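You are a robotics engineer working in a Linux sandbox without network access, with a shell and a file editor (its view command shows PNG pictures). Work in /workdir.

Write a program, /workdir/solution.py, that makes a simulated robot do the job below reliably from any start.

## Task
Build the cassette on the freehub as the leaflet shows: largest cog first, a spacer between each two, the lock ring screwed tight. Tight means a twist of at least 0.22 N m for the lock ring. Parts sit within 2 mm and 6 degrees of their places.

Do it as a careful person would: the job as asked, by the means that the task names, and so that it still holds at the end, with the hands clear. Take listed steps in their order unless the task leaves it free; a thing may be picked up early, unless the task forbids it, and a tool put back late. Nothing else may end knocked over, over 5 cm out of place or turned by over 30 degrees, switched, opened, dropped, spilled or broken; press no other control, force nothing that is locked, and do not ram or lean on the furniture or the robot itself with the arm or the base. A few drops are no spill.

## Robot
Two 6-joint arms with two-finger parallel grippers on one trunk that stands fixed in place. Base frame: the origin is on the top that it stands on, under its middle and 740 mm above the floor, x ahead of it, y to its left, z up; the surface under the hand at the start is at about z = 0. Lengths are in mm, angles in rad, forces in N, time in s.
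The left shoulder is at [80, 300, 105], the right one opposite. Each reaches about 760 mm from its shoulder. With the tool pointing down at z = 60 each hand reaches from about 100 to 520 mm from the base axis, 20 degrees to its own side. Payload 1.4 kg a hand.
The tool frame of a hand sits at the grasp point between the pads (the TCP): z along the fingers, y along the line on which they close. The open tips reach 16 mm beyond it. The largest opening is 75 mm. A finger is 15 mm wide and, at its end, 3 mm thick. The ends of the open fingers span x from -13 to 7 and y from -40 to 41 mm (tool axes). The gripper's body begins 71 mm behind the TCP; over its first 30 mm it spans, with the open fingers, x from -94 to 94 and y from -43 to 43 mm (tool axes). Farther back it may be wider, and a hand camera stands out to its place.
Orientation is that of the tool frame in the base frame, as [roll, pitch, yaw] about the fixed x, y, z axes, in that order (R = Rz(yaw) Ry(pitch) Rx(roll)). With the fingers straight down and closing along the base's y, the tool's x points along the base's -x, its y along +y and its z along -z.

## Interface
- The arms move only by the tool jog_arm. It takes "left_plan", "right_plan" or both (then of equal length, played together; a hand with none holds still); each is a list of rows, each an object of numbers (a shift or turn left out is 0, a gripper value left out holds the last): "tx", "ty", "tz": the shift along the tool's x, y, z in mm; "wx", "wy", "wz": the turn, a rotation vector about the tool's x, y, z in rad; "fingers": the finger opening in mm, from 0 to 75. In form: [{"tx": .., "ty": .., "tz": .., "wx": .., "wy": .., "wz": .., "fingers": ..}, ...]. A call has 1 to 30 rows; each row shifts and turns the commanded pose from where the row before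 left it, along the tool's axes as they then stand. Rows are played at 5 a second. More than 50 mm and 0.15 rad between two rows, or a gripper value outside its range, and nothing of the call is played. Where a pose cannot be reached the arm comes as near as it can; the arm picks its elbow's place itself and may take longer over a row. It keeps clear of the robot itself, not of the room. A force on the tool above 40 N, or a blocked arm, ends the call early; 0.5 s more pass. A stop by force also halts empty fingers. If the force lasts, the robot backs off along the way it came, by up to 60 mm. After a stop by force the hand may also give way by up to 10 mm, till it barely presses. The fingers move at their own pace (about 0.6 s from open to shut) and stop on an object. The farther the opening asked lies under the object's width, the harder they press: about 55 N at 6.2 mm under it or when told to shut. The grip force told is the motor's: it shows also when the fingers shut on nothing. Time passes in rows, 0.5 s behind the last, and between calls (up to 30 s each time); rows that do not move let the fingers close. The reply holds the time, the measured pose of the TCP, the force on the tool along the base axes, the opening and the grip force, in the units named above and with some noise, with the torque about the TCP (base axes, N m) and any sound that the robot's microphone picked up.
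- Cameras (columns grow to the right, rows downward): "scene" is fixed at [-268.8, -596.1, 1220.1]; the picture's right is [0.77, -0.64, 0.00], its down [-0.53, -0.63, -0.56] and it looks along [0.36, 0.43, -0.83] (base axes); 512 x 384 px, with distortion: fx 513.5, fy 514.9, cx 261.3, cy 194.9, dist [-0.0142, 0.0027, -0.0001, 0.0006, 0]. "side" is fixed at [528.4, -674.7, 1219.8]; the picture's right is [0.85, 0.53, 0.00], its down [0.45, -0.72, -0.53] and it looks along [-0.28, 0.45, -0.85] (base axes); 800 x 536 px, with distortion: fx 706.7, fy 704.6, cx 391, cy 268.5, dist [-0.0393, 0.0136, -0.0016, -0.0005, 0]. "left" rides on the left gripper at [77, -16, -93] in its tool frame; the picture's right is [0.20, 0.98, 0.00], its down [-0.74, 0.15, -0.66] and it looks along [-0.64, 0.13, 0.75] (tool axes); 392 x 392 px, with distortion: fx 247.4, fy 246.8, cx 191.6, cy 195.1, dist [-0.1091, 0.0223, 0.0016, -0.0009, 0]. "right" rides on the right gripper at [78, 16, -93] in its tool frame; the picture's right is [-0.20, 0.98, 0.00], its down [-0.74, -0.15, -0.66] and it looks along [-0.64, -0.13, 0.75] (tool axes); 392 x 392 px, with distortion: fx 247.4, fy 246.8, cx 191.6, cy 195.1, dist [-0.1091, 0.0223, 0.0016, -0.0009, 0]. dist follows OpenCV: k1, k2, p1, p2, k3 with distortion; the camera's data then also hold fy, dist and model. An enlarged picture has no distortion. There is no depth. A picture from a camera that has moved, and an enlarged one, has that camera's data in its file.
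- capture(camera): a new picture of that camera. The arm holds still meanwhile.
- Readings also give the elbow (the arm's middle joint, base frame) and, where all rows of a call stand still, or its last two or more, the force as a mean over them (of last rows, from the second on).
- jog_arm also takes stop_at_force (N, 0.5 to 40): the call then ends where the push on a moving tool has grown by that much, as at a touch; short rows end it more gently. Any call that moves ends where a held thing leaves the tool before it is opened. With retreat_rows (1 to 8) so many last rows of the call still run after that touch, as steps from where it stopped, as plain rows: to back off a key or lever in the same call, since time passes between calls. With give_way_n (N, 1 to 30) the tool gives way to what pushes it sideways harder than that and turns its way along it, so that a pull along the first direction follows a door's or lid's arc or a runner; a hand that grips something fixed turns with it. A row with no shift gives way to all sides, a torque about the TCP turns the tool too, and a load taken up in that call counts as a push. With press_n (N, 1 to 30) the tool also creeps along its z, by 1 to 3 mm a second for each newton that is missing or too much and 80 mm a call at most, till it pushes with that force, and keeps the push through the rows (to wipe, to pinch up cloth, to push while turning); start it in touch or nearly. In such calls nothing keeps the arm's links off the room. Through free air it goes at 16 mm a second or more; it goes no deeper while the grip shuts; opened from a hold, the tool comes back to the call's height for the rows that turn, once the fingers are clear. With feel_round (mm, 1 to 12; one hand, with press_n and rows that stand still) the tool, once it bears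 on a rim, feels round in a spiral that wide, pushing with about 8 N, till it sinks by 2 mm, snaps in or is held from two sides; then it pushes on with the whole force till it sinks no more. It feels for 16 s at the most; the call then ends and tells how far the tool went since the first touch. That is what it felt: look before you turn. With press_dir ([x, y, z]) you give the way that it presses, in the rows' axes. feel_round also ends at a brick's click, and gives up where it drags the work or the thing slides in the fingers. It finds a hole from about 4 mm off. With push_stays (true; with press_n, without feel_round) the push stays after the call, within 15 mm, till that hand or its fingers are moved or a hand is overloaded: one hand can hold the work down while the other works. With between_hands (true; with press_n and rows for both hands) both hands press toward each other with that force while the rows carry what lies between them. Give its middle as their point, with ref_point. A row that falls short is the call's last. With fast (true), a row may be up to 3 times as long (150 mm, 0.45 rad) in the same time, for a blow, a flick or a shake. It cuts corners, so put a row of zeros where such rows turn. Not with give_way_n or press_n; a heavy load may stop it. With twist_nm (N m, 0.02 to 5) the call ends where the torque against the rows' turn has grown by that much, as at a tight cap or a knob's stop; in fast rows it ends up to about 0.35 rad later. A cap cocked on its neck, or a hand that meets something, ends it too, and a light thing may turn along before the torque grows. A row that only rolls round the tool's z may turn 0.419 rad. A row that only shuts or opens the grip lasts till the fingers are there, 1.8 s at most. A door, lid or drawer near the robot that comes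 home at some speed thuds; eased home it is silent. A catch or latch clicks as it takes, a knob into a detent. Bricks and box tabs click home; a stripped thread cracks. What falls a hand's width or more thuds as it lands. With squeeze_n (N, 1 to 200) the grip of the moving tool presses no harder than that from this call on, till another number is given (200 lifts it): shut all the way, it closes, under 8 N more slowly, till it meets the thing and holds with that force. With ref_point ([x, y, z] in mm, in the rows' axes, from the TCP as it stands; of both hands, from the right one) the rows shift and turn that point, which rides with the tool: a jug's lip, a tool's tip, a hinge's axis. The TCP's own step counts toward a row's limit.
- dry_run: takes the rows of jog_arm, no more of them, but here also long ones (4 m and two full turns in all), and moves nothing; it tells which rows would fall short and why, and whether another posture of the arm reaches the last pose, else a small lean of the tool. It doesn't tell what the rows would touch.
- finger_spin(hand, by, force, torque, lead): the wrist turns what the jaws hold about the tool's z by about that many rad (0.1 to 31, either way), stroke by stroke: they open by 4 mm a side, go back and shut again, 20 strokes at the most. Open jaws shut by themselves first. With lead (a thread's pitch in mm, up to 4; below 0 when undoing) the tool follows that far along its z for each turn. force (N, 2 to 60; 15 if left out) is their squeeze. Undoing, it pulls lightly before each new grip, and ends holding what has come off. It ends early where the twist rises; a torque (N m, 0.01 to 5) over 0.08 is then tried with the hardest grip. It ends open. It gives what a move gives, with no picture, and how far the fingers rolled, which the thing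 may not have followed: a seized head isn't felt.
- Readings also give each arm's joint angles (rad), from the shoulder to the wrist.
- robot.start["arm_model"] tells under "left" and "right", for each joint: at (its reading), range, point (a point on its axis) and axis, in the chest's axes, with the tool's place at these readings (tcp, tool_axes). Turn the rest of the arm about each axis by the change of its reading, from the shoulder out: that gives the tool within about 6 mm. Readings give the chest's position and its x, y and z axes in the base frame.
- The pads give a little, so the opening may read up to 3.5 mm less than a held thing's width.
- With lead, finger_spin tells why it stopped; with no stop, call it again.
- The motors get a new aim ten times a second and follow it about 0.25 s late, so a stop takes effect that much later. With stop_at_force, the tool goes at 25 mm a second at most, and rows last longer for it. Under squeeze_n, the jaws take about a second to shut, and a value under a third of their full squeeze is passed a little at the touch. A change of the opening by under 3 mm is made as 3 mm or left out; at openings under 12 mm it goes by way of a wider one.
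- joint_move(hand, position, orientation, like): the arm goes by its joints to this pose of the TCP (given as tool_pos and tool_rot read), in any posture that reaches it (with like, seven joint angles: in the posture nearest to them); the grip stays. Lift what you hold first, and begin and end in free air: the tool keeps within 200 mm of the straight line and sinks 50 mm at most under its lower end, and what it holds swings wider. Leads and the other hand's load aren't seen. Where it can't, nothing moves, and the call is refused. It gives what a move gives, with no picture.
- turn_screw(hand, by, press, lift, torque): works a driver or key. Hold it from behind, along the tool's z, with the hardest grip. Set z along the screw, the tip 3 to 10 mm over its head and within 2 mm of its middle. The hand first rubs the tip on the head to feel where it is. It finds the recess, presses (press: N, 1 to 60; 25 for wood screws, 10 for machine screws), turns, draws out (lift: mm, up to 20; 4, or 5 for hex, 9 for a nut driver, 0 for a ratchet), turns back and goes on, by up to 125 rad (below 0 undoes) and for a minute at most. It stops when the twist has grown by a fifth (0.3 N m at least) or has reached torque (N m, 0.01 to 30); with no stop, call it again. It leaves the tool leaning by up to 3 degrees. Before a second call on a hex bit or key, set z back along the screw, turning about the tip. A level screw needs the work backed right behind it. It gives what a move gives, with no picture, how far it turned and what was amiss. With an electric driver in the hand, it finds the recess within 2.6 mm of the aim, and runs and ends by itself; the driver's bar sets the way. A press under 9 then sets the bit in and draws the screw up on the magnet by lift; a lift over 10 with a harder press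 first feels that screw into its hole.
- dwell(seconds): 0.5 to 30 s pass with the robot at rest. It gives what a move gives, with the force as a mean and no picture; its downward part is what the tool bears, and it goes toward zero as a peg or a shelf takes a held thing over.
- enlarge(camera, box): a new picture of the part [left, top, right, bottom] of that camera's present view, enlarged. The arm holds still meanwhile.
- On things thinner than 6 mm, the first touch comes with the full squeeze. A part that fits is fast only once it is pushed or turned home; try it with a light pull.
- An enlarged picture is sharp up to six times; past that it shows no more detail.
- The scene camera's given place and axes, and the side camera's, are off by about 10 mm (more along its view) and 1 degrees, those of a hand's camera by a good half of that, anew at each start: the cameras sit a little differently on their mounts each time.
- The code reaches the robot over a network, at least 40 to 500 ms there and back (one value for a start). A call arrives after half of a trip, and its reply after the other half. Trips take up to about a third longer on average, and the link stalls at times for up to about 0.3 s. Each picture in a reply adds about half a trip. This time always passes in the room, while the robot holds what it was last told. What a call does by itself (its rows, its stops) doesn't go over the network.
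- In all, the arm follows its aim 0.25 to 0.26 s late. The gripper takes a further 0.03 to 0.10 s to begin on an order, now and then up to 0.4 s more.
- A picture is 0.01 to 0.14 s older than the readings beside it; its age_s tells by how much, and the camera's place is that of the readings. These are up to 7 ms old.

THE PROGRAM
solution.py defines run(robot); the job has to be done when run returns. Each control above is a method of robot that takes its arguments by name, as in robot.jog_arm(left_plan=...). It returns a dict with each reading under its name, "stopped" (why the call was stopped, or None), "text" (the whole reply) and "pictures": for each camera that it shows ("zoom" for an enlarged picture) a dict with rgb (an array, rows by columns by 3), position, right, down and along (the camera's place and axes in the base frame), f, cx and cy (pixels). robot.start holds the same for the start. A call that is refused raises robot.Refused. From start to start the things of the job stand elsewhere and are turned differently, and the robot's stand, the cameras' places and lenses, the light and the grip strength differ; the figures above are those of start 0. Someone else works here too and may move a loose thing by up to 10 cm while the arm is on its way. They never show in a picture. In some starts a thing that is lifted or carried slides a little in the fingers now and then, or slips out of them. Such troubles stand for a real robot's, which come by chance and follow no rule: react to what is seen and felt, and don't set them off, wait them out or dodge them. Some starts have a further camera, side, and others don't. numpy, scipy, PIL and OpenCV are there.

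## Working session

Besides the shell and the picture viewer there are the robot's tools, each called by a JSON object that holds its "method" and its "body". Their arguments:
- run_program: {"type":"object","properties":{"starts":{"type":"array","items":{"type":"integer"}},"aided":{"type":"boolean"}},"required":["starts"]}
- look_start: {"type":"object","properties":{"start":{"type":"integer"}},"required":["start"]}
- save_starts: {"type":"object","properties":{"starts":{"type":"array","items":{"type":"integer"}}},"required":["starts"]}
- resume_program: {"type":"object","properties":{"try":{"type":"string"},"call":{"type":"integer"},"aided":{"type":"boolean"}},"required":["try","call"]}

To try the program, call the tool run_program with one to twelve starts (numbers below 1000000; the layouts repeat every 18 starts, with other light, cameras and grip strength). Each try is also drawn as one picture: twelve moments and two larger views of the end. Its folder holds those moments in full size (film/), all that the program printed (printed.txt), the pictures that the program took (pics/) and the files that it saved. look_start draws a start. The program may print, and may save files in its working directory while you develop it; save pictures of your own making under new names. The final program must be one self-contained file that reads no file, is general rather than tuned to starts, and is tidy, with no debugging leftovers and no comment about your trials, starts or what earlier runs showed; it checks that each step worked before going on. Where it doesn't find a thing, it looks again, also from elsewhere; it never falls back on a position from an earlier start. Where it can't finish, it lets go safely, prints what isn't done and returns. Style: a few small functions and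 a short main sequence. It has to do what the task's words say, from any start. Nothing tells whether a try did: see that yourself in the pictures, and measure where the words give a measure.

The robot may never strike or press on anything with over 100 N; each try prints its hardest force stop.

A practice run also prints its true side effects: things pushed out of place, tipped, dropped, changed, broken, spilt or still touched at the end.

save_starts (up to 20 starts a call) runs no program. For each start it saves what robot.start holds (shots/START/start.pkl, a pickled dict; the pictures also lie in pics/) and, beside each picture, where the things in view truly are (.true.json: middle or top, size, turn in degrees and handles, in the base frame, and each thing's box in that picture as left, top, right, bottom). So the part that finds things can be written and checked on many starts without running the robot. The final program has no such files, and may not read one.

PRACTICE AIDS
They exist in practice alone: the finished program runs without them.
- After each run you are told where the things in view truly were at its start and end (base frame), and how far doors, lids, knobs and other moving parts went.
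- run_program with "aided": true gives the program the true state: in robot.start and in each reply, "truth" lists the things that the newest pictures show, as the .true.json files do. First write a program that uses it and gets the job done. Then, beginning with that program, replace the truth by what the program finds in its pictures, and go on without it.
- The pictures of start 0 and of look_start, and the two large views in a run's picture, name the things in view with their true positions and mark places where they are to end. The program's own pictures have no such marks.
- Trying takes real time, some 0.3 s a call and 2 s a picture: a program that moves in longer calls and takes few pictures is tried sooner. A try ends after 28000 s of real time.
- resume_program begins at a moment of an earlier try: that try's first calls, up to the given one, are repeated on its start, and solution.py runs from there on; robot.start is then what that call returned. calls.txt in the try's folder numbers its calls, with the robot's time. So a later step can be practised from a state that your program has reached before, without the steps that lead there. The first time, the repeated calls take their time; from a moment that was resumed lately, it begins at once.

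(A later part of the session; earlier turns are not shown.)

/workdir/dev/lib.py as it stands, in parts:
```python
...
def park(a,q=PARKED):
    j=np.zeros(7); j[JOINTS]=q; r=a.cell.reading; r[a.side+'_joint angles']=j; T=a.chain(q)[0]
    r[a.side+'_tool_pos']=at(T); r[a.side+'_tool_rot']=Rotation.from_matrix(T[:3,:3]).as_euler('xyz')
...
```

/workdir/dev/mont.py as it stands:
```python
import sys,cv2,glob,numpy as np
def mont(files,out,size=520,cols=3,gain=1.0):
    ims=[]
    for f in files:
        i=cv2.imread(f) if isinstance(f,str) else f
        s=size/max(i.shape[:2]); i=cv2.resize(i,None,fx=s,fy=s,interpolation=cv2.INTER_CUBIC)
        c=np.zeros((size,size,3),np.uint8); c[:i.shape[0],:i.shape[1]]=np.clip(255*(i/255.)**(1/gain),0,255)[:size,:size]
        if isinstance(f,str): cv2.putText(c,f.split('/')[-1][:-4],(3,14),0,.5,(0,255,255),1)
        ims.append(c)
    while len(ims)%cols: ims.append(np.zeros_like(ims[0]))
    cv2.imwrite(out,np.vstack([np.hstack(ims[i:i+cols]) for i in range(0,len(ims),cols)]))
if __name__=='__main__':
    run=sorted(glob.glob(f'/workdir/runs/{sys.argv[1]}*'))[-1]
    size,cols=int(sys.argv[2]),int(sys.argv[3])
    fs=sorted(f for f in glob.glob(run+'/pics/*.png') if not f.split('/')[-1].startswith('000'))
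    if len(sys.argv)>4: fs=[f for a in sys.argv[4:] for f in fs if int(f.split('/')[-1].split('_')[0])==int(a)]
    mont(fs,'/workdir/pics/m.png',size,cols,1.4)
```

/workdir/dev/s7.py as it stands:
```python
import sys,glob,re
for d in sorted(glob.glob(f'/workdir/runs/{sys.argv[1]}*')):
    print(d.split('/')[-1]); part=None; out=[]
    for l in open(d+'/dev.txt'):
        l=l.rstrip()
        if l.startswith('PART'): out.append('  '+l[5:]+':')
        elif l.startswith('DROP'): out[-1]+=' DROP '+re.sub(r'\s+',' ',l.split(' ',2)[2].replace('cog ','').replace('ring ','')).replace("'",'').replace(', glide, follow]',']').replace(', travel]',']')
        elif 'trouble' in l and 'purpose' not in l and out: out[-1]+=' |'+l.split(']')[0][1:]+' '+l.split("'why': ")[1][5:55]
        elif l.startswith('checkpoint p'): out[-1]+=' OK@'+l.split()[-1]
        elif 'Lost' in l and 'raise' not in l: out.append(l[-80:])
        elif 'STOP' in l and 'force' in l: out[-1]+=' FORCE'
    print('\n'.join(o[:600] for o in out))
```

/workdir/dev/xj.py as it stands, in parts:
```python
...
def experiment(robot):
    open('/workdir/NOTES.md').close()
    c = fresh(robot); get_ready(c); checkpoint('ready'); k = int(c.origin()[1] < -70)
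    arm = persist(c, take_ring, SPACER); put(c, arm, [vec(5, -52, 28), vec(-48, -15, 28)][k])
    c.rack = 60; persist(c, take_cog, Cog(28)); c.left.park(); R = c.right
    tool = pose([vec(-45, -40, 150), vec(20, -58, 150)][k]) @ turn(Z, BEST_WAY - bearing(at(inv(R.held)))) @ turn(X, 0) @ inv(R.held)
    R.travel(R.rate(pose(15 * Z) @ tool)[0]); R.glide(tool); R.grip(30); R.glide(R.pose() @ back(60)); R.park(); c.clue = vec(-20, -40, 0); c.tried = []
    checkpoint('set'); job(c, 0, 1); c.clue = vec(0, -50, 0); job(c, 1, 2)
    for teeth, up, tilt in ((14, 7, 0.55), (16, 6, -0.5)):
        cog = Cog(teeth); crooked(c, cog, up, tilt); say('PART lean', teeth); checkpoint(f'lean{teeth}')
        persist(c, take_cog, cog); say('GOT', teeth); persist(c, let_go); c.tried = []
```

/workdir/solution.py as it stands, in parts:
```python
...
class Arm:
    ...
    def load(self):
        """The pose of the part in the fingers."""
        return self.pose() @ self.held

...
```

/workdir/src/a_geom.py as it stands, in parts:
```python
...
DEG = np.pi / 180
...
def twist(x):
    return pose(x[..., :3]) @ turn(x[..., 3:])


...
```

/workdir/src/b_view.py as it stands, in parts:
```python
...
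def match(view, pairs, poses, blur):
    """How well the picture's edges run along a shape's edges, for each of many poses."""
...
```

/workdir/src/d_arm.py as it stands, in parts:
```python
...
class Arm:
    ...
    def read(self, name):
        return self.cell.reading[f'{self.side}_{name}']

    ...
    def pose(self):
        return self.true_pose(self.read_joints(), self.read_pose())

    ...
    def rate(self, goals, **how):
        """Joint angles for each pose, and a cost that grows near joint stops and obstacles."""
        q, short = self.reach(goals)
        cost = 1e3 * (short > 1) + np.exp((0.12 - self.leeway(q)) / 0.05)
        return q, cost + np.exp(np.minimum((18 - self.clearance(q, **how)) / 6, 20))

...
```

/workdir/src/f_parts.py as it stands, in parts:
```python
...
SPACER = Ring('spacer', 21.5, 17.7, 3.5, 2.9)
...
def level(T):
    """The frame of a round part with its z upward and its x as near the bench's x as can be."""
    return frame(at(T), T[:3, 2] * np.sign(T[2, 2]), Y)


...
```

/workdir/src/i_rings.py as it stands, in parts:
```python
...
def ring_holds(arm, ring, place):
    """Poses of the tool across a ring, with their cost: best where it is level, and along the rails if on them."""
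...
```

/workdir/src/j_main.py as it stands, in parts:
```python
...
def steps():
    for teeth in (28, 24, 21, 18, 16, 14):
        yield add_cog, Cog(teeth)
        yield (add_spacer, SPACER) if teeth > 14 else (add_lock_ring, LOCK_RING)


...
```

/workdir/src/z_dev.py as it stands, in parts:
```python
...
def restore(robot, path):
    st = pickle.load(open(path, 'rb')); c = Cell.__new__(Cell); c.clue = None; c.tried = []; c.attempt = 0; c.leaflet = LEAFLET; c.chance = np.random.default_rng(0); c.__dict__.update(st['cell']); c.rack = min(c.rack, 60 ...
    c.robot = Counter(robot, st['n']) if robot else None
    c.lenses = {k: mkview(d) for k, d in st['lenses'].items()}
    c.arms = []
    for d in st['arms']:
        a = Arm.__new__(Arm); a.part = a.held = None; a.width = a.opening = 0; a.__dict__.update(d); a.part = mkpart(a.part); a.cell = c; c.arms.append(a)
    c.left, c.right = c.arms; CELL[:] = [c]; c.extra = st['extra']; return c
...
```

{"method": "run_program", "body": {"starts": [504,507,512,517,518]}}

```text
start 504: the program ran to its end; ended at 2939 s after 1340 calls; force stops 0; side effects: none; picture: runs/048_start504/film.png
truly, at the start (base frame, mm): twenty-eight tooth cog middle [290.0, 241.0, 64.0], turned 90.0 degrees; cog spacer middle [226.0, -251.0, 17.0], turned -93.0 degrees; twenty-four tooth cog middle [290.0, 143.0, 57.0], turned 90.0 degrees; cog spacer middle [214.0, -327.0, 17.0], turned -90.0 degrees; twenty-one tooth cog middle [290.0, 343.0, 50.0], turned 90.0 degrees; cog spacer middle [220.0, -400.0, 17.0], turned -90.0 degrees; eighteen tooth cog middle [289.0, 95.0, 44.0], turned 0.0 degrees; cog spacer middle [308.0, -262.0, 14.0], turned -87.0 degrees; sixteen tooth cog middle [289.0, 195.0, 40.0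], turned 0.0 degrees; cog spacer middle [309.0, -338.0, 14.0], turned -90.0 degrees; fourteen tooth cog middle [288.0, 295.0, 36.0], turned 0.0 degrees; lock ring middle [310.0, -400.0, 20.0], turned -90.0 degrees; leaflet middle [508.0, -45.0, 133.0], turned -92.0 degrees; small enamel tin middle [580.0, 530.0, 36.0], turned -110.0 degrees; enamel mug middle [580.0, -630.0, 40.0], turned -76.0 degrees
truly, at the end (base frame, mm): twenty-eight tooth cog middle [239.0, -50.0, 93.0], turned -170.0 degrees; cog spacer middle [240.0, -50.0, 118.0], turned 50.0 degrees; twenty-four tooth cog middle [240.0, -50.0, 99.0], turned 69.0 degrees; cog spacer middle [240.0, -50.0, 107.0], turned 126.0 degrees; twenty-one tooth cog middle [241.0, -50.0, 104.0], turned -170.0 degrees; cog spacer middle [240.0, -50.0, 112.0], turned 0.0 degrees; eighteen tooth cog middle [240.0, -51.0, 110.0], turned -91.0 degrees; cog spacer middle [240.0, -50.0, 96.0], turned -121.0 degrees; sixteen tooth cog middle [239.0, -50.0, 115.0], turned -169.0 degrees; cog spacer middle [240.0, -50.0, 101.0], turned -121.0 degrees; fourteen tooth cog middle [240.0, -50.0, 121.0], turned 30.0 degrees; lock ring middle [240.0, -50.0, 127.0], turned 70.0 degrees; leaflet middle [516.0, -43.0, 133.0], turned -90.0 degrees; small enamel tin middle [580.0, 530.0, 36.0], turned -110.0 degrees; enamel mug middle [580.0, -630.0, 40.0], turned -76.0 degrees
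dropped on purpose; trying again
the right arm did not get there; trying again
dropped on purpose; trying again
the right hand did not get hold of the spacer; trying again
dropped on purpose; trying again
the right hand did not get hold of the spacer; trying again
dropped on purpose; trying again
dropped on purpose; trying again
dropped on purpose; trying again
dropped on purpose; trying again
dropped on purpose; trying again
dropped on purpose; trying again
dropped on purpose; trying again
dropped on purpose; trying again
no room for the left arm; trying again
the left hand did not get hold of the 14T cog; trying again
the right hand did not get hold of the 14T cog; trying again
dropped on purpose; trying again
DONE 1340 2939.2

start 507: the program ran to its end; ended at 2867 s after 1251 calls; force stops 2, the hardest at 67 N; side effects: none; picture: runs/048_start507/film.png
truly, at the start (base frame, mm): twenty-eight tooth cog middle [340.0, 393.0, 65.0], turned 90.0 degrees; cog spacer middle [276.0, -102.0, 17.0], turned -90.0 degrees; twenty-four tooth cog middle [340.0, 293.0, 57.0], turned 90.0 degrees; cog spacer middle [274.0, -184.0, 14.0], turned -90.0 degrees; twenty-one tooth cog middle [340.0, 493.0, 50.0], turned 90.0 degrees; cog spacer middle [270.0, -250.0, 17.0], turned -90.0 degrees; eighteen tooth cog middle [339.0, 245.0, 44.0], turned 0.0 degrees; cog spacer middle [360.0, -100.0, 17.0], turned -90.0 degrees; sixteen tooth cog middle [339.0, 345.0, 40.0], turned 0.0 degrees; cog spacer middle [363.0, -164.0, 14.0], turned -89.0 degrees; fourteen tooth cog middle [338.0, 445.0, 36.0], turned 0.0 degrees; lock ring middle [360.0, -250.0, 20.0], turned -90.0 degrees; leaflet middle [559.0, 82.0, 133.0], turned -74.0 degrees; enamel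 mug middle [630.0, -480.0, 40.0], turned -76.0 degrees
truly, at the end (base frame, mm): twenty-eight tooth cog middle [289.0, 100.0, 93.0], turned -169.0 degrees; cog spacer middle [290.0, 100.0, 112.0], turned 125.0 degrees; twenty-four tooth cog middle [290.0, 99.0, 99.0], turned -50.0 degrees; cog spacer middle [290.0, 100.0, 101.0], turned -123.0 degrees; twenty-one tooth cog middle [290.0, 99.0, 104.0], turned -11.0 degrees; cog spacer middle [290.0, 100.0, 107.0], turned -149.0 degrees; eighteen tooth cog middle [290.0, 100.0, 110.0], turned 109.0 degrees; cog spacer middle [290.0, 100.0, 118.0], turned -116.0 degrees; sixteen tooth cog middle [290.0, 99.0, 115.0], turned -132.0 degrees; cog spacer middle [290.0, 100.0, 96.0], turned -119.0 degrees; fourteen tooth cog middle [289.0, 100.0, 121.0], turned 148.0 degrees; lock ring middle [290.0, 100.0, 127.0], turned -105.0 degrees; leaflet middle [559.0, 82.0, 133.0], turned -74.0 degrees; enamel mug middle [630.0, -480.0, 40.0], turned -76.0 degrees
dropped on purpose; trying again
the left arm: stopped in row 9 (left hand): the force on the tool passed its limit at 67 N (the readings are from after the stop); the commanded pose is now the measured one; trying again
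the left arm did not get there; trying again
the left arm: stopped in row 1 (left hand): the force on the tool passed its limit at 40 N (the readings are from after the stop); the commanded pose is now the measured one; trying again
the left hand did not get hold of the 28T cog; trying again
dropped on purpose; trying again
the right arm: the spacer slipped out; trying again
dropped on purpose; trying again
the left arm: the 24T cog slipped out; trying again
solution.py:1004: RuntimeWarning: invalid value encountered in arccos
  note('choice', side=arm.side, cost=cost.min(), way=bearing((place @ hold)[:3, 0]) / DEG, lean=np.arccos(-hold[2, 2]) / DEG)
dropped on purpose; trying again
dropped on purpose; trying again
dropped on purpose; trying again
dropped on purpose; trying again
dropped on purpose; trying again
dropped on purpose; trying again
dropped on purpose; trying again
dropped on purpose; trying again
the right arm: the 14T cog slipped out; trying again
dropped on purpose; trying again
DONE 1251 2866.7

start 512: the program ran to its end; ended at 2039 s after 963 calls; force stops 0; side effects: none; picture: runs/048_start512/film.png
truly, at the start (base frame, mm): twenty-eight tooth cog middle [340.0, 243.0, 65.0], turned 90.0 degrees; cog spacer middle [270.0, -263.0, 15.0], turned -90.0 degrees; twenty-four tooth cog middle [340.0, 143.0, 57.0], turned 90.0 degrees; cog spacer middle [270.0, -325.0, 17.0], turned -90.0 degrees; twenty-one tooth cog middle [340.0, 343.0, 50.0], turned 90.0 degrees; cog spacer middle [270.0, -400.0, 17.0], turned -90.0 degrees; eighteen tooth cog middle [339.0, 95.0, 44.0], turned 0.0 degrees; cog spacer middle [360.0, -250.0, 17.0], turned -90.0 degrees; sixteen tooth cog middle [339.0, 195.0, 40.0], turned 0.0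 degrees; cog spacer middle [365.0, -326.0, 17.0], turned -90.0 degrees; fourteen tooth cog middle [338.0, 295.0, 36.0], turned 0.0 degrees; lock ring middle [360.0, -400.0, 20.0], turned -90.0 degrees; leaflet middle [556.0, -56.0, 133.0], turned -96.0 degrees; small enamel tin middle [630.0, 530.0, 36.0], turned -110.0 degrees; enamel mug middle [630.0, -630.0, 40.0], turned -76.0 degrees
truly, at the end (base frame, mm): twenty-eight tooth cog middle [289.0, -50.0, 93.0], turned -171.0 degrees; cog spacer middle [290.0, -50.0, 112.0], turned -141.0 degrees; twenty-four tooth cog middle [290.0, -50.0, 99.0], turned 31.0 degrees; cog spacer middle [290.0, -50.0, 118.0], turned -147.0 degrees; twenty-one tooth cog middle [290.0, -51.0, 104.0], turned -172.0 degrees; cog spacer middle [290.0, -50.0, 107.0], turned 162.0 degrees; eighteen tooth cog middle [290.0, -49.0, 110.0], turned -10.0 degrees; cog spacer middle [290.0, -49.0, 101.0], turned -133.0 degrees; sixteen tooth cog middle [289.0, -51.0, 115.0], turned -171.0 degrees; cog spacer middle [290.0, -50.0, 96.0], turned 46.0 degrees; fourteen tooth cog middle [290.0, -50.0, 121.0], turned 109.0 degrees; lock ring middle [290.0, -50.0, 127.0], turned -97.0 degrees; leaflet middle [556.0, -56.0, 133.0], turned -96.0 degrees; small enamel tin middle [630.0, 530.0, 36.0], turned -110.0 degrees
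dropped on purpose; trying again
dropped on purpose; trying again
dropped on purpose; trying again
dropped on purpose; trying again
dropped on purpose; trying again
dropped on purpose; trying again
dropped on purpose; trying again
the right hand did not get hold of the spacer; trying again
dropped on purpose; trying again
dropped on purpose; trying again
dropped on purpose; trying again
the left arm did not get there; trying again
dropped on purpose; trying again
DONE 963 2039.1

start 517: the program ran to its end; ended at 1552 s after 768 calls; force stops 0; side effects: none; picture: runs/048_start517/film.png
truly, at the start (base frame, mm): twenty-eight tooth cog middle [290.0, 343.0, 65.0], turned 90.0 degrees; cog spacer middle [220.0, -150.0, 17.0], turned -90.0 degrees; twenty-four tooth cog middle [290.0, 243.0, 57.0], turned 90.0 degrees; cog spacer middle [220.0, -225.0, 17.0], turned -90.0 degrees; twenty-one tooth cog middle [290.0, 443.0, 50.0], turned 90.0 degrees; cog spacer middle [217.0, -298.0, 17.0], turned -84.0 degrees; eighteen tooth cog middle [289.0, 195.0, 44.0], turned 0.0 degrees; cog spacer middle [304.0, -142.0, 15.0], turned -92.0 degrees; sixteen tooth cog middle [289.0, 295.0, 40.0], turned 0.0 degrees; cog spacer middle [312.0, -215.0, 14.0], turned -84.0 degrees; fourteen tooth cog middle [288.0, 395.0, 36.0], turned 0.0 degrees; lock ring middle [310.0, -300.0, 20.0], turned -90.0 degrees; enamel mug middle [580.0, -530.0, 40.0], turned -76.0 degrees; leaflet middle [541.0, -11.0, 133.0], turned -91.0 degrees; small enamel tin middle [580.0, 630.0, 36.0], turned -110.0 degrees
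truly, at the end (base frame, mm): twenty-eight tooth cog middle [240.0, 51.0, 93.0], turned 71.0 degrees; cog spacer middle [240.0, 50.0, 101.0], turned -117.0 degrees; twenty-four tooth cog middle [240.0, 50.0, 99.0], turned -49.0 degrees; cog spacer middle [240.0, 49.0, 107.0], turned -127.0 degrees; twenty-one tooth cog middle [240.0, 50.0, 104.0], turned 150.0 degrees; cog spacer middle [217.0, -298.0, 17.0], turned -84.0 degrees; eighteen tooth cog middle [240.0, 49.0, 110.0], turned -131.0 degrees; cog spacer middle [338.0, -214.0, 10.0], turned -157.0 degrees; sixteen tooth cog middle [291.0, 293.0, 40.0], turned 115.0 degrees; cog spacer middle [240.0, 50.0, 96.0], turned 10.0 degrees; fourteen tooth cog middle [288.0, 395.0, 36.0], turned 0.0 degrees; lock ring middle [310.0, -300.0, 20.0], turned -90.0 degrees; leaflet middle [541.0, -11.0, 133.0], turned -91.0 degrees
dropped on purpose; trying again
something is in the way of the left hand; trying again
something is in the way of the left hand; trying again
dropped on purpose; trying again
dropped on purpose; trying again
dropped on purpose; trying again
dropped on purpose; trying again
dropped on purpose; trying again
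dropped on purpose; trying again
the left arm: the 18T cog slipped out; trying again
the right arm: the 18T cog slipped out; trying again
no room for the right arm; trying again
no room for the right arm; trying again
no room for the right arm; trying again
no room for the right arm; trying again
no room for the right arm; trying again
no room for the right arm; trying again
no room for the right arm; trying again
no room for the right arm; trying again
no room for the right arm; trying again
no room for the right arm; trying again
no room for the right arm; trying again
no room for the right arm; trying again
no room for the right arm; trying again
no room for the right arm; trying again
no room for the right arm; trying again
no room for the right arm; trying again
FAILED Lost('it went wrong too many times')

start 518: the program ran to its end; ended at 1674 s after 608 calls; force stops 0; side effects: cs cog21 on the floor; picture: runs/048_start518/film.png
truly, at the start (base frame, mm): twenty-eight tooth cog middle [340.0, 443.0, 65.0], turned 90.0 degrees; cog spacer middle [270.0, -50.0, 17.0], turned -90.0 degrees; twenty-four tooth cog middle [340.0, 343.0, 57.0], turned 90.0 degrees; cog spacer middle [269.0, -136.0, 14.0], turned -82.0 degrees; twenty-one tooth cog middle [340.0, 543.0, 50.0], turned 90.0 degrees; cog spacer middle [270.0, -200.0, 17.0], turned -90.0 degrees; eighteen tooth cog middle [339.0, 295.0, 44.0], turned 0.0 degrees; cog spacer middle [360.0, -50.0, 17.0], turned -90.0 degrees; sixteen tooth cog middle [339.0, 395.0, 40.0], turned 0.0 degrees; cog spacer middle [360.0, -125.0, 17.0], turned -90.0 degrees; fourteen tooth cog middle [338.0, 495.0, 36.0], turned 0.0 degrees; lock ring middle [360.0, -200.0, 20.0], turned -90.0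 degrees; enamel mug middle [630.0, -430.0, 40.0], turned -76.0 degrees; leaflet middle [552.0, 28.0, 133.0], turned -90.0 degrees
truly, at the end (base frame, mm): 
dropped on purpose; trying again
the right arm: the 28T cog slipped out; trying again
dropped on purpose; trying again
dropped on purpose; trying again
dropped on purpose; trying again
dropped on purpose; trying again
the right hand did not get hold of the 21T cog; trying again
the left hand did not get hold of the 21T cog; trying again
FAILED Lost('the 21T cog is nowhere to be seen')
```

```bash
cd /workdir; python3 dev/s7.py 048 | sed 's/experiment, //; s/add_cog, //; s/take_cog, //; s/no room for the right arm/NR/g' | cut -c1-260; sed -n '/PART 2/,/PART 3/p' runs/046_start306/dev.txt | cut -c1-170
```

```text
048_start504
  0 28T cog: DROP right [-66. 25. 176.] tilt 89 [persist, thread_cog] |110 right arm did not get there'} OK@171
  1 spacer: DROP right [ -11. -232. 105.] tilt 2 [add_spacer, hook_spacer, bring_ring] |234 right hand did not get hold of the spacer'} OK@267
  2 24T cog: DROP left [-66. 190. 108.] tilt 87 [hand_over, show_cog, choose] OK@351
  3 spacer: |391 right hand did not get hold of the spacer'} DROP right [ -13. -229. 136.] tilt 1 [add_spacer, hook_spacer, bring_ring] OK@478
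  4 21T cog: DROP right [ 0. 1. 131.] tilt 12 [thread_cog] OK@561
  5 spacer: DROP right [ -0. 4. 139.] tilt 11 [bring_ring, settle] OK@620
  6 18T cog: DROP right [-31. 3. 180.] tilt 63 [persist, thread_cog] OK@755
  7 spacer: DROP right [ -15. -197. 38.] tilt 1 [take_ring, lift] OK@810
  8 16T cog: DROP left [ 46. 247. 64.] tilt 89 [take_standing] OK@873
  9 spacer: DROP right [ -12. -197. 30.] tilt 1 [take_ring, lift] OK@931
  10 14T cog: DROP left [-10. 193. 201.] tilt 82 [hand_over, show_cog, choose] |977 oom for the left arm'} |992 left hand did not get hold of the 14T cog'} |1050 right hand did not get hold of the 14T cog'} OK@1159
  11 lock ring: DROP right [ 24. -13. 158.] tilt 7 [add_lock_ring, start_thread, bring_ring] OK@1339
048_start507
  0 28T cog: DROP right [-32. -24. 171.] tilt 31 [persist, thread_cog] FORCE |115 left arm: stopped in row 9 (left hand): the force  |138 left arm did not get there'} FORCE |167 left arm: stopped in row 1 (left hand): the force  |184 left hand did not get hold
  1 spacer: DROP right [ 1. 2. 138.] tilt 11 [add_spacer, hook_spacer] |322 right arm: the spacer slipped out'} OK@331
  2 24T cog: DROP right [-75. -84. 192.] tilt 87 [persist, thread_cog] |389 left arm: the 24T cog slipped out'} OK@458
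  3 spacer: DROP right [ 2. 3. 143.] tilt 10 [bring_ring, settle] OK@490
  4 21T cog: DROP right [-72. -62. 187.] tilt 76 [persist, thread_cog] OK@578
  5 spacer: DROP right [ 15. -139. 158.] tilt 3 [add_spacer, hook_spacer, bring_ring] OK@635
  6 18T cog: DROP right [-44. -32. 183.] tilt 42 [persist, thread_cog] OK@757
  7 spacer: DROP right [ -7. -172. 100.] tilt 0 [add_spacer, hook_spacer, bring_ring] OK@810
  8 16T cog: DROP left [-15. 179. 152.] tilt 86 [hand_over, show_cog, choose] OK@912
  9 spacer: DROP right [ 6. 9. 149.] tilt 9 [hook_spacer, bring_ring] OK@945
  10 14T cog: DROP left [-62. -82. 211.] tilt 61 [hand_over, show_cog, choose] |1006 right arm: the 14T cog slipped out'} OK@1072
  11 lock ring: DROP right [ 6. 11. 156.] tilt 4 [start_thread, bring_ring] OK@1250
048_start512
  0 28T cog: DROP left [ 45. 293. 83.] tilt 87 [take_standing] OK@118
  1 spacer: DROP right [ 81. -234. 86.] tilt 3 [add_spacer, hook_spacer, bring_ring] OK@174
  2 24T cog: DROP left [-80. 58. 199.] tilt 65 [hand_over, show_cog, choose] OK@245
  3 spacer: DROP right [ -30. -211. 32.] tilt 9 [take_ring, lift] OK@304
  4 21T cog: OK@350
  5 spacer: DROP right [ 19. -21. 155.] tilt 7 [add_spacer, hook_spacer, bring_ring] OK@407
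  6 18T cog: DROP left [-63. 85. 166.] tilt 87 [hand_over, show_cog, choose] OK@490
  7 spacer: DROP right [ -20. -211. 13.] tilt 10 [take_ring, lift] |547 right hand did not get hold of the spacer'} OK@577
  8 16T cog: DROP left [ 43. 247. 73.] tilt 89 [take_standing] OK@645
  9 spacer: DROP right [ 0. -211. 99.] tilt 4 [add_spacer, hook_spacer, bring_ring] OK@698
  10 14T cog: DROP left [-17. 262. 137.] tilt 87 [hand_over, show_cog, choose] |764 left arm did not get there'} OK@785
  11 lock ring: DROP right [ 56. -93. 157.] tilt 4 [add_lock_ring, start_thread, bring_ring] OK@962
048_start517
  0 28T cog: DROP left [ 37. 292. 124.] tilt 87 [take_standing] |88 thing is in the way of the left hand'} |103 thing is in the way of the left hand'} OK@152
  1 spacer: DROP right [ 39. -35. 168.] tilt 2 [add_spacer, hook_spacer, bring_ring] OK@223
  2 24T cog: DROP right [-10. -25. 195.] tilt 34 [persist, thread_cog] OK@330
  3 spacer: DROP right [ 28. -24. 167.] tilt 9 [add_spacer, hook_spacer, bring_ring] OK@403
  4 21T cog: DROP right [ -0. -9. 174.] tilt 20 [persist, thread_cog] OK@507
  5 spacer: DROP right [ -9. -124. 171.] tilt 2 [add_spacer, hook_spacer, bring_ring] OK@559
  6 18T cog: DROP left [-19. 93. 164.] tilt 87 [hand_over, show_cog, choose] |596 left arm: the 18T cog slipped out'} |620 right arm: the 18T cog slipped out'} OK@672
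  7 spacer: |676 oom for the right arm'} |682 oom for the right arm'} |688 oom for the right arm'} |694 oom for the right arm'} |700 oom for the right arm'} |706 oom for the right arm'} |712 oom for the right arm'} |718 oom for the right arm'} |724 oom for the
<run_path>.Lost: it went wrong too many times
048_start518
  0 28T cog: DROP left [-47. 248. 162.] tilt 84 [hand_over, show_cog, choose] |102 right arm: the 28T cog slipped out'} OK@170
  1 spacer: DROP right [ 65. -200. 51.] tilt 2 [add_spacer, hook_spacer, bring_ring] OK@224
  2 24T cog: DROP right [-15. -21. 163.] tilt 17 [persist, thread_cog] OK@322
  3 spacer: DROP right [ 25. -32. 168.] tilt 5 [add_spacer, hook_spacer, bring_ring] OK@389
  4 21T cog: DROP left [-31. 351. 150.] tilt 84 [hand_over, show_cog, choose] |488 right hand did not get hold of the 21T cog'} |513 left hand did not get hold of the 21T cog'}
<run_path>.Lost: the 21T cog is nowhere to be seen
PART 2 24T cog
[142] cog {'teeth': 24, 'T': [20.2, 351.4, 57.1, 59.3, 86.5, -82.3], 'share': 0.18}
[145] cog {'teeth': 24, 'T': [50.3, 192.8, 57.8, 71.4, 71.3, -67.5], 'share': 0.68}
[146] cog {'teeth': 24, 'T': [50.4, 192.7, 58.0, 90.5, -24.4, 23.4], 'share': 0.72}
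[146] choice {'cost': 0.17}
[151] shut {'w': 1.5, 'name': '24T cog'}
[154] SOUND ['heard: thud']
[154] STOP jog_arm stopped in row 9 (left hand): the held thing left the tool; the commanded pose is now the 
[155] trouble {'why': 'the left arm: the 24T cog slipped out'}
[161] cog {'teeth': 24, 'T': [-47.5, 218.5, 1.9, -0.1, 0.4, -119.4], 'share': 0.85}
[162] cog {'teeth': 24, 'T': [-47.3, 218.6, 1.8, -0.0, 0.4, -119.4], 'share': 0.83}
[164] choice {'side': 'right', 'cost': -1.77, 'way': -45.0, 'lean': 0.0}
[165] cog {'teeth': 24, 'T': [-47.2, 219.1, 3.3, 0.6, 0.1, 120.9], 'share': 0.65}
[174] bears {'lead': [0.84, -4.04, -10.47], 'F': [0.7, 1.8, 2.0], 'push': 11}
[174] down {'tip': [-20.58, -25.49, -0.73], 'F': [0.7, 1.8, 2.0]}
[175] shut {'w': 33.4, 'name': '24T cog'}
[179] cog {'teeth': 24, 'T': [-19.0, 15.1, 185.0, 29.0, -1.7, 8.8], 'share': 0.73}
[179] choice {'cost': 0.04}
[184] shut {'w': 1.5, 'name': '24T cog'}
[191] cog {'teeth': 24, 'T': [-32.3, 56.8, 205.1, 126.9, -53.6, -76.7], 'share': 0.77}
[191] choice {'cost': 0.03}
[198] shut {'w': 1.5, 'name': '24T cog'}
[203] tip {'T': [-1.9, -0.7, 68.6, 0.0, 0.0, 0.0], 'share': 0.66}
[205] cog {'teeth': 24, 'T': [-1.5, -11.8, 164.8, -12.3, -3.5, -50.5], 'share': 0.7}
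[208] cog {'teeth': 24, 'T': [-1.1, 1.7, 142.8, -8.9, 9.0, 69.4], 'share': 0.81}
[213] above {'miss': 0.58, 'held': [-2.6, 1.3, 40.8, -62.4, -79.5, -78.6]}
[217] sink {'name': '24T cog', 'place': [0.38, -0.59, 124.46], 'F': [0.3, 0.0, 1.0]}
[219] laid {'tip': [-9.13, -42.99, 105.62], 'F': [0.7, 0.2, 1.2]}
[222] tip {'T': [1.1, 0.8, 68.6, 0.0, -0.0, -0.0], 'share': 0.89}
[222] seated {'name': '24T cog', 'dz': -0.27, 'share': 0.76}
rows 0
checkpoint p3 222
PART 3 spacer
```

```bash
cd /workdir; head -c 300 solution.py | head -3; tail -3 solution.py | cut -c1-120; python3 - <<'EOF'
import json
d=json.load(open('shots/0/pics/000_scene.true.json'))
print(d.keys())
for t in d['things'][:3]: print(t)
for k in d:
    if k!='things': print(k, str(d[k])[:400])
EOF
sed -n '/PART 4/,$p' runs/048_start518/dev.txt | grep -v "share': 0\.[0-2]" | cut -c1-160 | head -40
```

```text
"""Builds the cassette on the freehub.

All places are kept in the hub's frame: origin on the bench under its axle, z up, lengths in mm.
    c=fresh(robot); get_ready(c); checkpoint('ready')
    rng=np.random.default_rng(int(abs(c.left.errors).sum()*1e4)%100000)
    job(c,0,12,lambda i,part: after_rows(c,int(rng.integers(2,72 if isinstance(part,Cog) else 30))))
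dict_keys(['time_s', 'things'])
{'name': 'twenty-eight tooth cog', 'centre': [290.0, 241.0, 64.0], 'size': [117.0, 117.0, 2.0], 'yaw': 90.0, 'tilt': 94, 'foot_top_z': [6.0, 123.0], 'box': [217, 119, 249, 151]}
{'name': 'cog spacer', 'centre': [226.0, -251.0, 17.0], 'size': [43.0, 43.0, 4.0], 'yaw': -93.0, 'tilt': 0, 'foot_top_z': [15.0, 19.0]}
{'name': 'twenty-four tooth cog', 'centre': [290.0, 143.0, 57.0], 'size': [101.0, 101.0, 2.0], 'yaw': 90.0, 'tilt': 92, 'foot_top_z': [6.0, 107.0], 'box': [240, 143, 268, 171]}
time_s 0.0
PART 4 21T cog
[398] cog {'teeth': 21, 'T': [48.7, 393.4, 53.2, 90.2, -24.0, 23.1], 'share': 0.73}
[399] cog {'teeth': 21, 'T': [48.4, 393.3, 53.4, 90.3, -24.1, 23.0], 'share': 0.75}
[399] choice {'cost': 0.1}
[404] shut {'w': 1.6, 'name': '21T cog'}
DROP 21T cog left [-31. 351. 150.] tilt 84 ['hand_over', 'show_cog', 'choose', 'travel']
[408] SOUND ['heard: thud, thud, thud']
[410] trouble {'why': 'dropped on purpose'}
[479] cog {'teeth': 21, 'T': [193.5, -261.1, -0.8, -17.4, 9.4, -10.8], 'share': 0.4}
[479] cog {'teeth': 21, 'T': [194.6, -282.8, 45.1, -82.4, -41.8, 34.0], 'share': 0.47}
[480] choice {'cost': 0.16}
[488] shut {'w': 0.0, 'name': '21T cog'}
[488] trouble {'why': 'the right hand did not get hold of the 21T cog'}
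[494] cog {'teeth': 21, 'T': [196.7, -287.3, 32.1, 24.7, 47.1, -117.3], 'share': 0.44}
[495] cog {'teeth': 21, 'T': [197.1, -287.4, 31.2, 43.3, 1.5, -4.0], 'share': 0.3}
[496] choice {'cost': 0.39}
[513] shut {'w': 0.0, 'name': '21T cog'}
[513] trouble {'why': 'the left hand did not get hold of the 21T cog'}
[520] cog {'teeth': 21, 'T': [195.4, -270.8, 62.1, -68.0, -81.8, 50.5], 'share': 0.34}
[541] cog {'teeth': 21, 'T': [192.4, -272.4, 39.3, -9.7, 20.9, 45.3], 'share': 0.39}
[543] cog {'teeth': 21, 'T': [191.7, -288.7, 46.5, 22.5, -102.3, -4.0], 'share': 0.3}
[572] cog {'teeth': 21, 'T': [-50.9, 3.9, 26.6, -69.9, 28.9, -119.5], 'share': 0.52}
[608] tip {'T': [-1.4, 0.7, 70.0, 0.0, 0.0, 0.0], 'share': 0.76}
Traceback (most recent call last):
  File "solution.py", line 1532, in run
    try: experiment(robot)
         ~~~~~~~~~~^^^^^^^
  File "solution.py", line 1569, in experiment
    job(c,0,12,lambda i,part: after_rows(c,int(rng.integers(2,72 if isinstance(part,Cog) else 30))))
    ~~~^^^^^^^^^^^^^^^^^^^^^^^^^^^^^^^^^^^^^^^^^^^^^^^^^^^^^^^^^^^^^^^^^^^^^^^^^^^^^^^^^^^^^^^^^^^^^
  File "solution.py", line 1560, in job
    add(c, task, part)
    ~~~^^^^^^^^^^^^^^^
  File "solution.py", line 1470, in add
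    persist(cell, task, part)
    ~~~~~~~^^^^^^^^^^^^^^^^^^
  File "solution.py", line 1433, in persist
    return task(cell, *arguments)
  File "solution.py", line 1270, in add_cog
    if take_cog(cell, cog):
```

```bash
cd /workdir && sed -n '/PART 7/,$p' runs/048_start517/dev.txt | cut -c1-160 | head -12; echo; sed -n '/PART 0/,/PART 1 /p' runs/048_start507/dev.txt | cut -c1-150 | head -50
```

```text
PART 7 spacer
[675] ring {'T': [100.1, -263.8, 5.4, -0.7, 21.9, 0.1], 'score': 0.96, 'share': 0.96}
[676] ring {'T': [99.3, -263.6, 6.8, -0.7, 21.8, 0.1], 'score': 0.98, 'share': 0.75}
[676] trouble {'why': 'no room for the right arm'}
[681] ring {'T': [99.9, -264.7, 7.1, -0.6, 21.9, 2.3], 'score': 0.98, 'share': 0.98}
[682] ring {'T': [99.2, -264.5, 7.9, -1.0, 22.1, 0.2], 'score': 0.99, 'share': 0.95}
[682] trouble {'why': 'no room for the right arm'}
[687] ring {'T': [100.2, -264.9, 5.8, -1.0, 21.9, -2.1], 'score': 0.99, 'share': 0.98}
[688] ring {'T': [99.8, -265.0, 7.0, -0.6, 22.1, 0.1], 'score': 0.99, 'share': 0.93}
[688] trouble {'why': 'no room for the right arm'}
[693] ring {'T': [99.5, -264.1, 5.6, -0.4, 22.1, 0.1], 'score': 0.98, 'share': 0.99}
[694] ring {'T': [99.5, -264.3, 5.9, -0.7, 22.0, 0.1], 'score': 0.99, 'share': 0.96}

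PART 0 28T cog
[63] cog {'teeth': 28, 'T': [52.3, 292.4, 67.4, 71.4, 71.1, -67.5], 'share': 0.72}
[64] cog {'teeth': 28, 'T': [52.1, 292.6, 67.4, 71.4, 71.1, -67.5], 'share': 0.72}
[64] choice {'cost': 0.15}
[73] shut {'w': 1.6, 'name': '28T cog'}
[78] cog {'teeth': 28, 'T': [-80.5, -95.0, 202.4, 129.8, -51.3, -77.0], 'share': 0.84}
[78] choice {'cost': 0.04}
[82] shut {'w': 1.6, 'name': '28T cog'}
[87] tip {'T': [1.4, 0.1, 69.0, -0.0, 0.0, 0.0], 'share': 0.64}
DROP 28T cog right [-32. -24. 171.] tilt 31 ['persist', 'add_cog', 'thread_cog', 'travel']
[91] trouble {'why': 'dropped on purpose'}
[98] cog {'teeth': 28, 'T': [6.1, 6.0, 112.0, 21.3, 18.1, -144.5], 'share': 0.19}
[99] tip {'T': [-1.1, 1.6, 69.8, -0.0, 0.0, -0.0], 'share': 0.93}
[99] seated {'name': '28T cog', 'dz': -1.02, 'share': 0.1}
[102] cog {'teeth': 28, 'T': [73.2, 74.3, 13.7, -4.7, -12.7, 31.4], 'share': 0.18}
[102] cog {'teeth': 28, 'T': [-40.7, 11.5, 56.7, 65.9, -47.5, -75.7], 'share': 0.69}
[103] cog {'teeth': 28, 'T': [-40.8, 11.7, 56.7, 66.0, -47.5, -75.7], 'share': 0.75}
[104] choice {'side': 'left', 'cost': 0.22, 'way': 105.0, 'lean': 30.0}
[105] cog {'teeth': 28, 'T': [-39.0, 11.7, 56.1, 66.2, -47.6, -75.8], 'share': 0.67}
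[111] bears {'lead': [-0.12, 23.94, -18.69], 'F': [-8.3, -5.4, 14.4], 'push': 28}
[113] bears {'lead': [-1.06, 6.63, -15.2], 'F': [-12.3, -5.6, 23.4], 'push': 11}
[113] down {'tip': [-39.64, 10.6, 56.59], 'F': [-12.3, -5.6, 23.4]}
[114] STOP jog_arm stopped in row 9 (left hand): the force on the tool passed its limit at 67 N (the readings
[115] trouble {'why': 'the left arm: stopped in row 9 (left hand): the force on the tool passed its limit at 67 N (the readings are from after the sto
[122] cog {'teeth': 28, 'T': [8.1, 1.3, 110.2, -6.0, -25.4, 59.5], 'share': 0.18}
[123] tip {'T': [-0.3, 1.1, 69.0, 0.0, -0.0, 0.0], 'share': 0.92}
[123] seated {'name': '28T cog', 'dz': 0.25, 'share': 0.09}
[126] cog {'teeth': 28, 'T': [77.4, 107.4, 15.4, 5.2, 24.0, 161.7], 'share': 0.18}
[126] cog {'teeth': 28, 'T': [-37.6, 4.9, 57.0, 72.3, -47.4, -83.0], 'share': 0.64}
[127] cog {'teeth': 28, 'T': [-37.4, 5.0, 56.7, 72.3, -47.3, -83.0], 'share': 0.71}
[128] choice {'side': 'left', 'cost': 1.15, 'way': -120.0, 'lean': 45.0}
[129] cog {'teeth': 28, 'T': [-36.1, 4.3, 56.1, 61.7, -59.2, -96.3], 'share': 0.64}
[134] down {'tip': [-35.9, 3.68, 49.29], 'F': [1.3, -0.8, 0.1]}
[135] dragged {'tip': [-102.96, 1.84, 2.02], 'F': [2.5, -0.2, 0.3]}
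[138] trouble {'why': 'the left arm did not get there'}
[143] cog {'teeth': 28, 'T': [-13.9, -26.5, 13.4, -18.7, 1.3, 22.0], 'share': 0.17}
[143] cog {'teeth': 28, 'T': [-44.6, -0.8, 55.5, 58.5, -70.2, -110.0], 'share': 0.52}
[144] cog {'teeth': 28, 'T': [-44.5, -0.7, 55.6, 59.0, -70.2, -109.8], 'share': 0.61}
[147] choice {'side': 'right', 'cost': 1.67, 'way': 165.0, 'lean': 45.0}
[148] cog {'teeth': 28, 'T': [-49.7, 2.5, 57.8, 66.3, -76.7, -104.8], 'share': 0.46}
[152] down {'tip': [-50.41, 3.85, 51.7], 'F': [0.3, 0.0, 1.4]}
[153] dragged {'tip': [-151.48, 10.67, 2.51], 'F': [0.1, 1.8, 0.8]}
[156] cog {'teeth': 28, 'T': [-118.7, 35.4, 1.2, -0.4, 0.0, -103.4], 'share': 0.88}
[157] cog {'teeth': 28, 'T': [-118.6, 35.4, 1.1, -0.2, 0.2, -103.4], 'share': 0.91}
[159] choice {'side': 'left', 'cost': -2.48, 'way': -135.0, 'lean': 0.0}
[160] cog {'teeth': 28, 'T': [-118.4, 38.8, 0.1, 0.1, 0.4, -103.2], 'share': 0.79}
[165] bears {'lead': [-0.78, 1.99, -13.16], 'F': [2.2, 2.0, 20.4], 'push': 11}
[165] down {'tip': [-30.05, 22.3, -0.9], 'F': [2.2, 2.0, 20.4]}
[166] STOP jog_arm stopped in row 1 (left hand): the force on the tool passed its limit at 40 N (the readings
[167] trouble {'why': 'the left arm: stopped in row 1 (left hand): the force on the tool passed its limit at 40 N (the readings are from after the sto
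```

```bash
cd /workdir && cat > /tmp/q1.py <<'EOF'
import glob,re,ast
tot=0
for f in sorted(glob.glob('runs/04[3-8]*/dev.txt')+glob.glob('runs/03[5-9]*/dev.txt')):
    E=[]
    for l in open(f):
        m=re.match(r"\[(\d+)\] (cog|ring) (\{.*\})",l)
        if m: E.append((int(m[1]),m[2],ast.literal_eval(m[3])))
    for a,b in zip(E,E[1:]):
        if b[0]==a[0]+1 and a[1]==b[1]:
            ok=lambda e,t,u: e[2]['share']>(t if e[1]=='cog' else u) and e[2].get('score',1)>0.2
            if ok(a,.42,.48):
                tot+=1
                if not ok(b,.34,.46): print(f[5:-8],a[0],a[1],a[2]['T'][:3],a[2]['share'],a[2].get('score'),'->',b[2]['T'][:3],b[2]['share'],b[2].get('score'))
print(tot)
EOF
python3 /tmp/q1.py
cat > /tmp/q2.py <<'EOF'
exec(open('dev/lib.py').read())
c=restore(None,'runs/048_start517/cp_p7.pkl')
for a in c.arms: park(a)
place=level(twist(np.r_[99.5,-264.3,6.5,np.array([-0.7,22,0])*DEG]))
for lf in (126,146,166,186,206):
  c.leaflet=lf
  for arm in c.arms:
    poses,cost=ring_holds(arm,SPACER,place); how=dict(opening=57,skip=6,alone=True)
    grips=place@poses; t=cost+arm.rate(pose(30*Z)@grips,**how)[1]+arm.rate(grips,**how)[1]
    i=t.argmin(); print(lf,arm.side,t.min().round(1),cost[i].round(1),grips[i][:3,2].round(2),grips[i][:3,1].round(2))
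EOF
python3 /tmp/q2.py
```

```text
039_start200 1174 ring [9.0, -59.1, -0.6] 0.51 0.26 -> [6.5, -56.6, 3.4] 0.38 0.34
045_start222 122 cog [43.9, 247.5, 44.3] 0.44 None -> [44.6, 246.0, 41.8] 0.29 None
045_start222 172 cog [49.5, 232.1, 14.7] 0.44 None -> [44.0, 229.2, 20.2] 0.23 None
048_start504 976 cog [198.9, 170.8, 14.4] 0.5 None -> [202.7, 171.2, 9.9] 0.32 None
048_start504 1040 cog [194.1, -160.2, 32.7] 0.47 None -> [195.0, -160.1, 33.3] 0.3 None
048_start518 479 cog [194.6, -282.8, 45.1] 0.47 None -> [198.1, -281.4, 46.0] 0.29 None
048_start518 494 cog [196.7, -287.3, 32.1] 0.44 None -> [197.1, -287.4, 31.2] 0.3 None
434
126 left 2018.6 11.5 [ 0.24 -0.01 -0.97] [-0.    1.   -0.01]
126 right 148.7 10.3 [ 0.23  0.09 -0.97] [-0.17  0.98  0.05]
146 left 1460.2 37.4 [ 0.05 -0.46 -0.89] [ 0.71  0.64 -0.29]
146 right 16.1 10.3 [ 0.23  0.09 -0.97] [-0.17  0.98  0.05]
166 left 1055.4 37.4 [ 0.05 -0.46 -0.89] [ 0.71  0.64 -0.29]
166 right 9.1 6.3 [ 0.14 -0.01 -0.99] [-0.    1.   -0.01]
186 left 1042.3 37.4 [ 0.05 -0.46 -0.89] [ 0.71  0.64 -0.29]
186 right 4.0 3.2 [ 0.03 -0.01 -1.  ] [-0.    1.   -0.01]
206 left 1042.3 37.4 [ 0.05 -0.46 -0.89] [ 0.71  0.64 -0.29]
206 right 0.3 0.0 [-0.07 -0.01 -1.  ] [-0.    1.   -0.01]
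```

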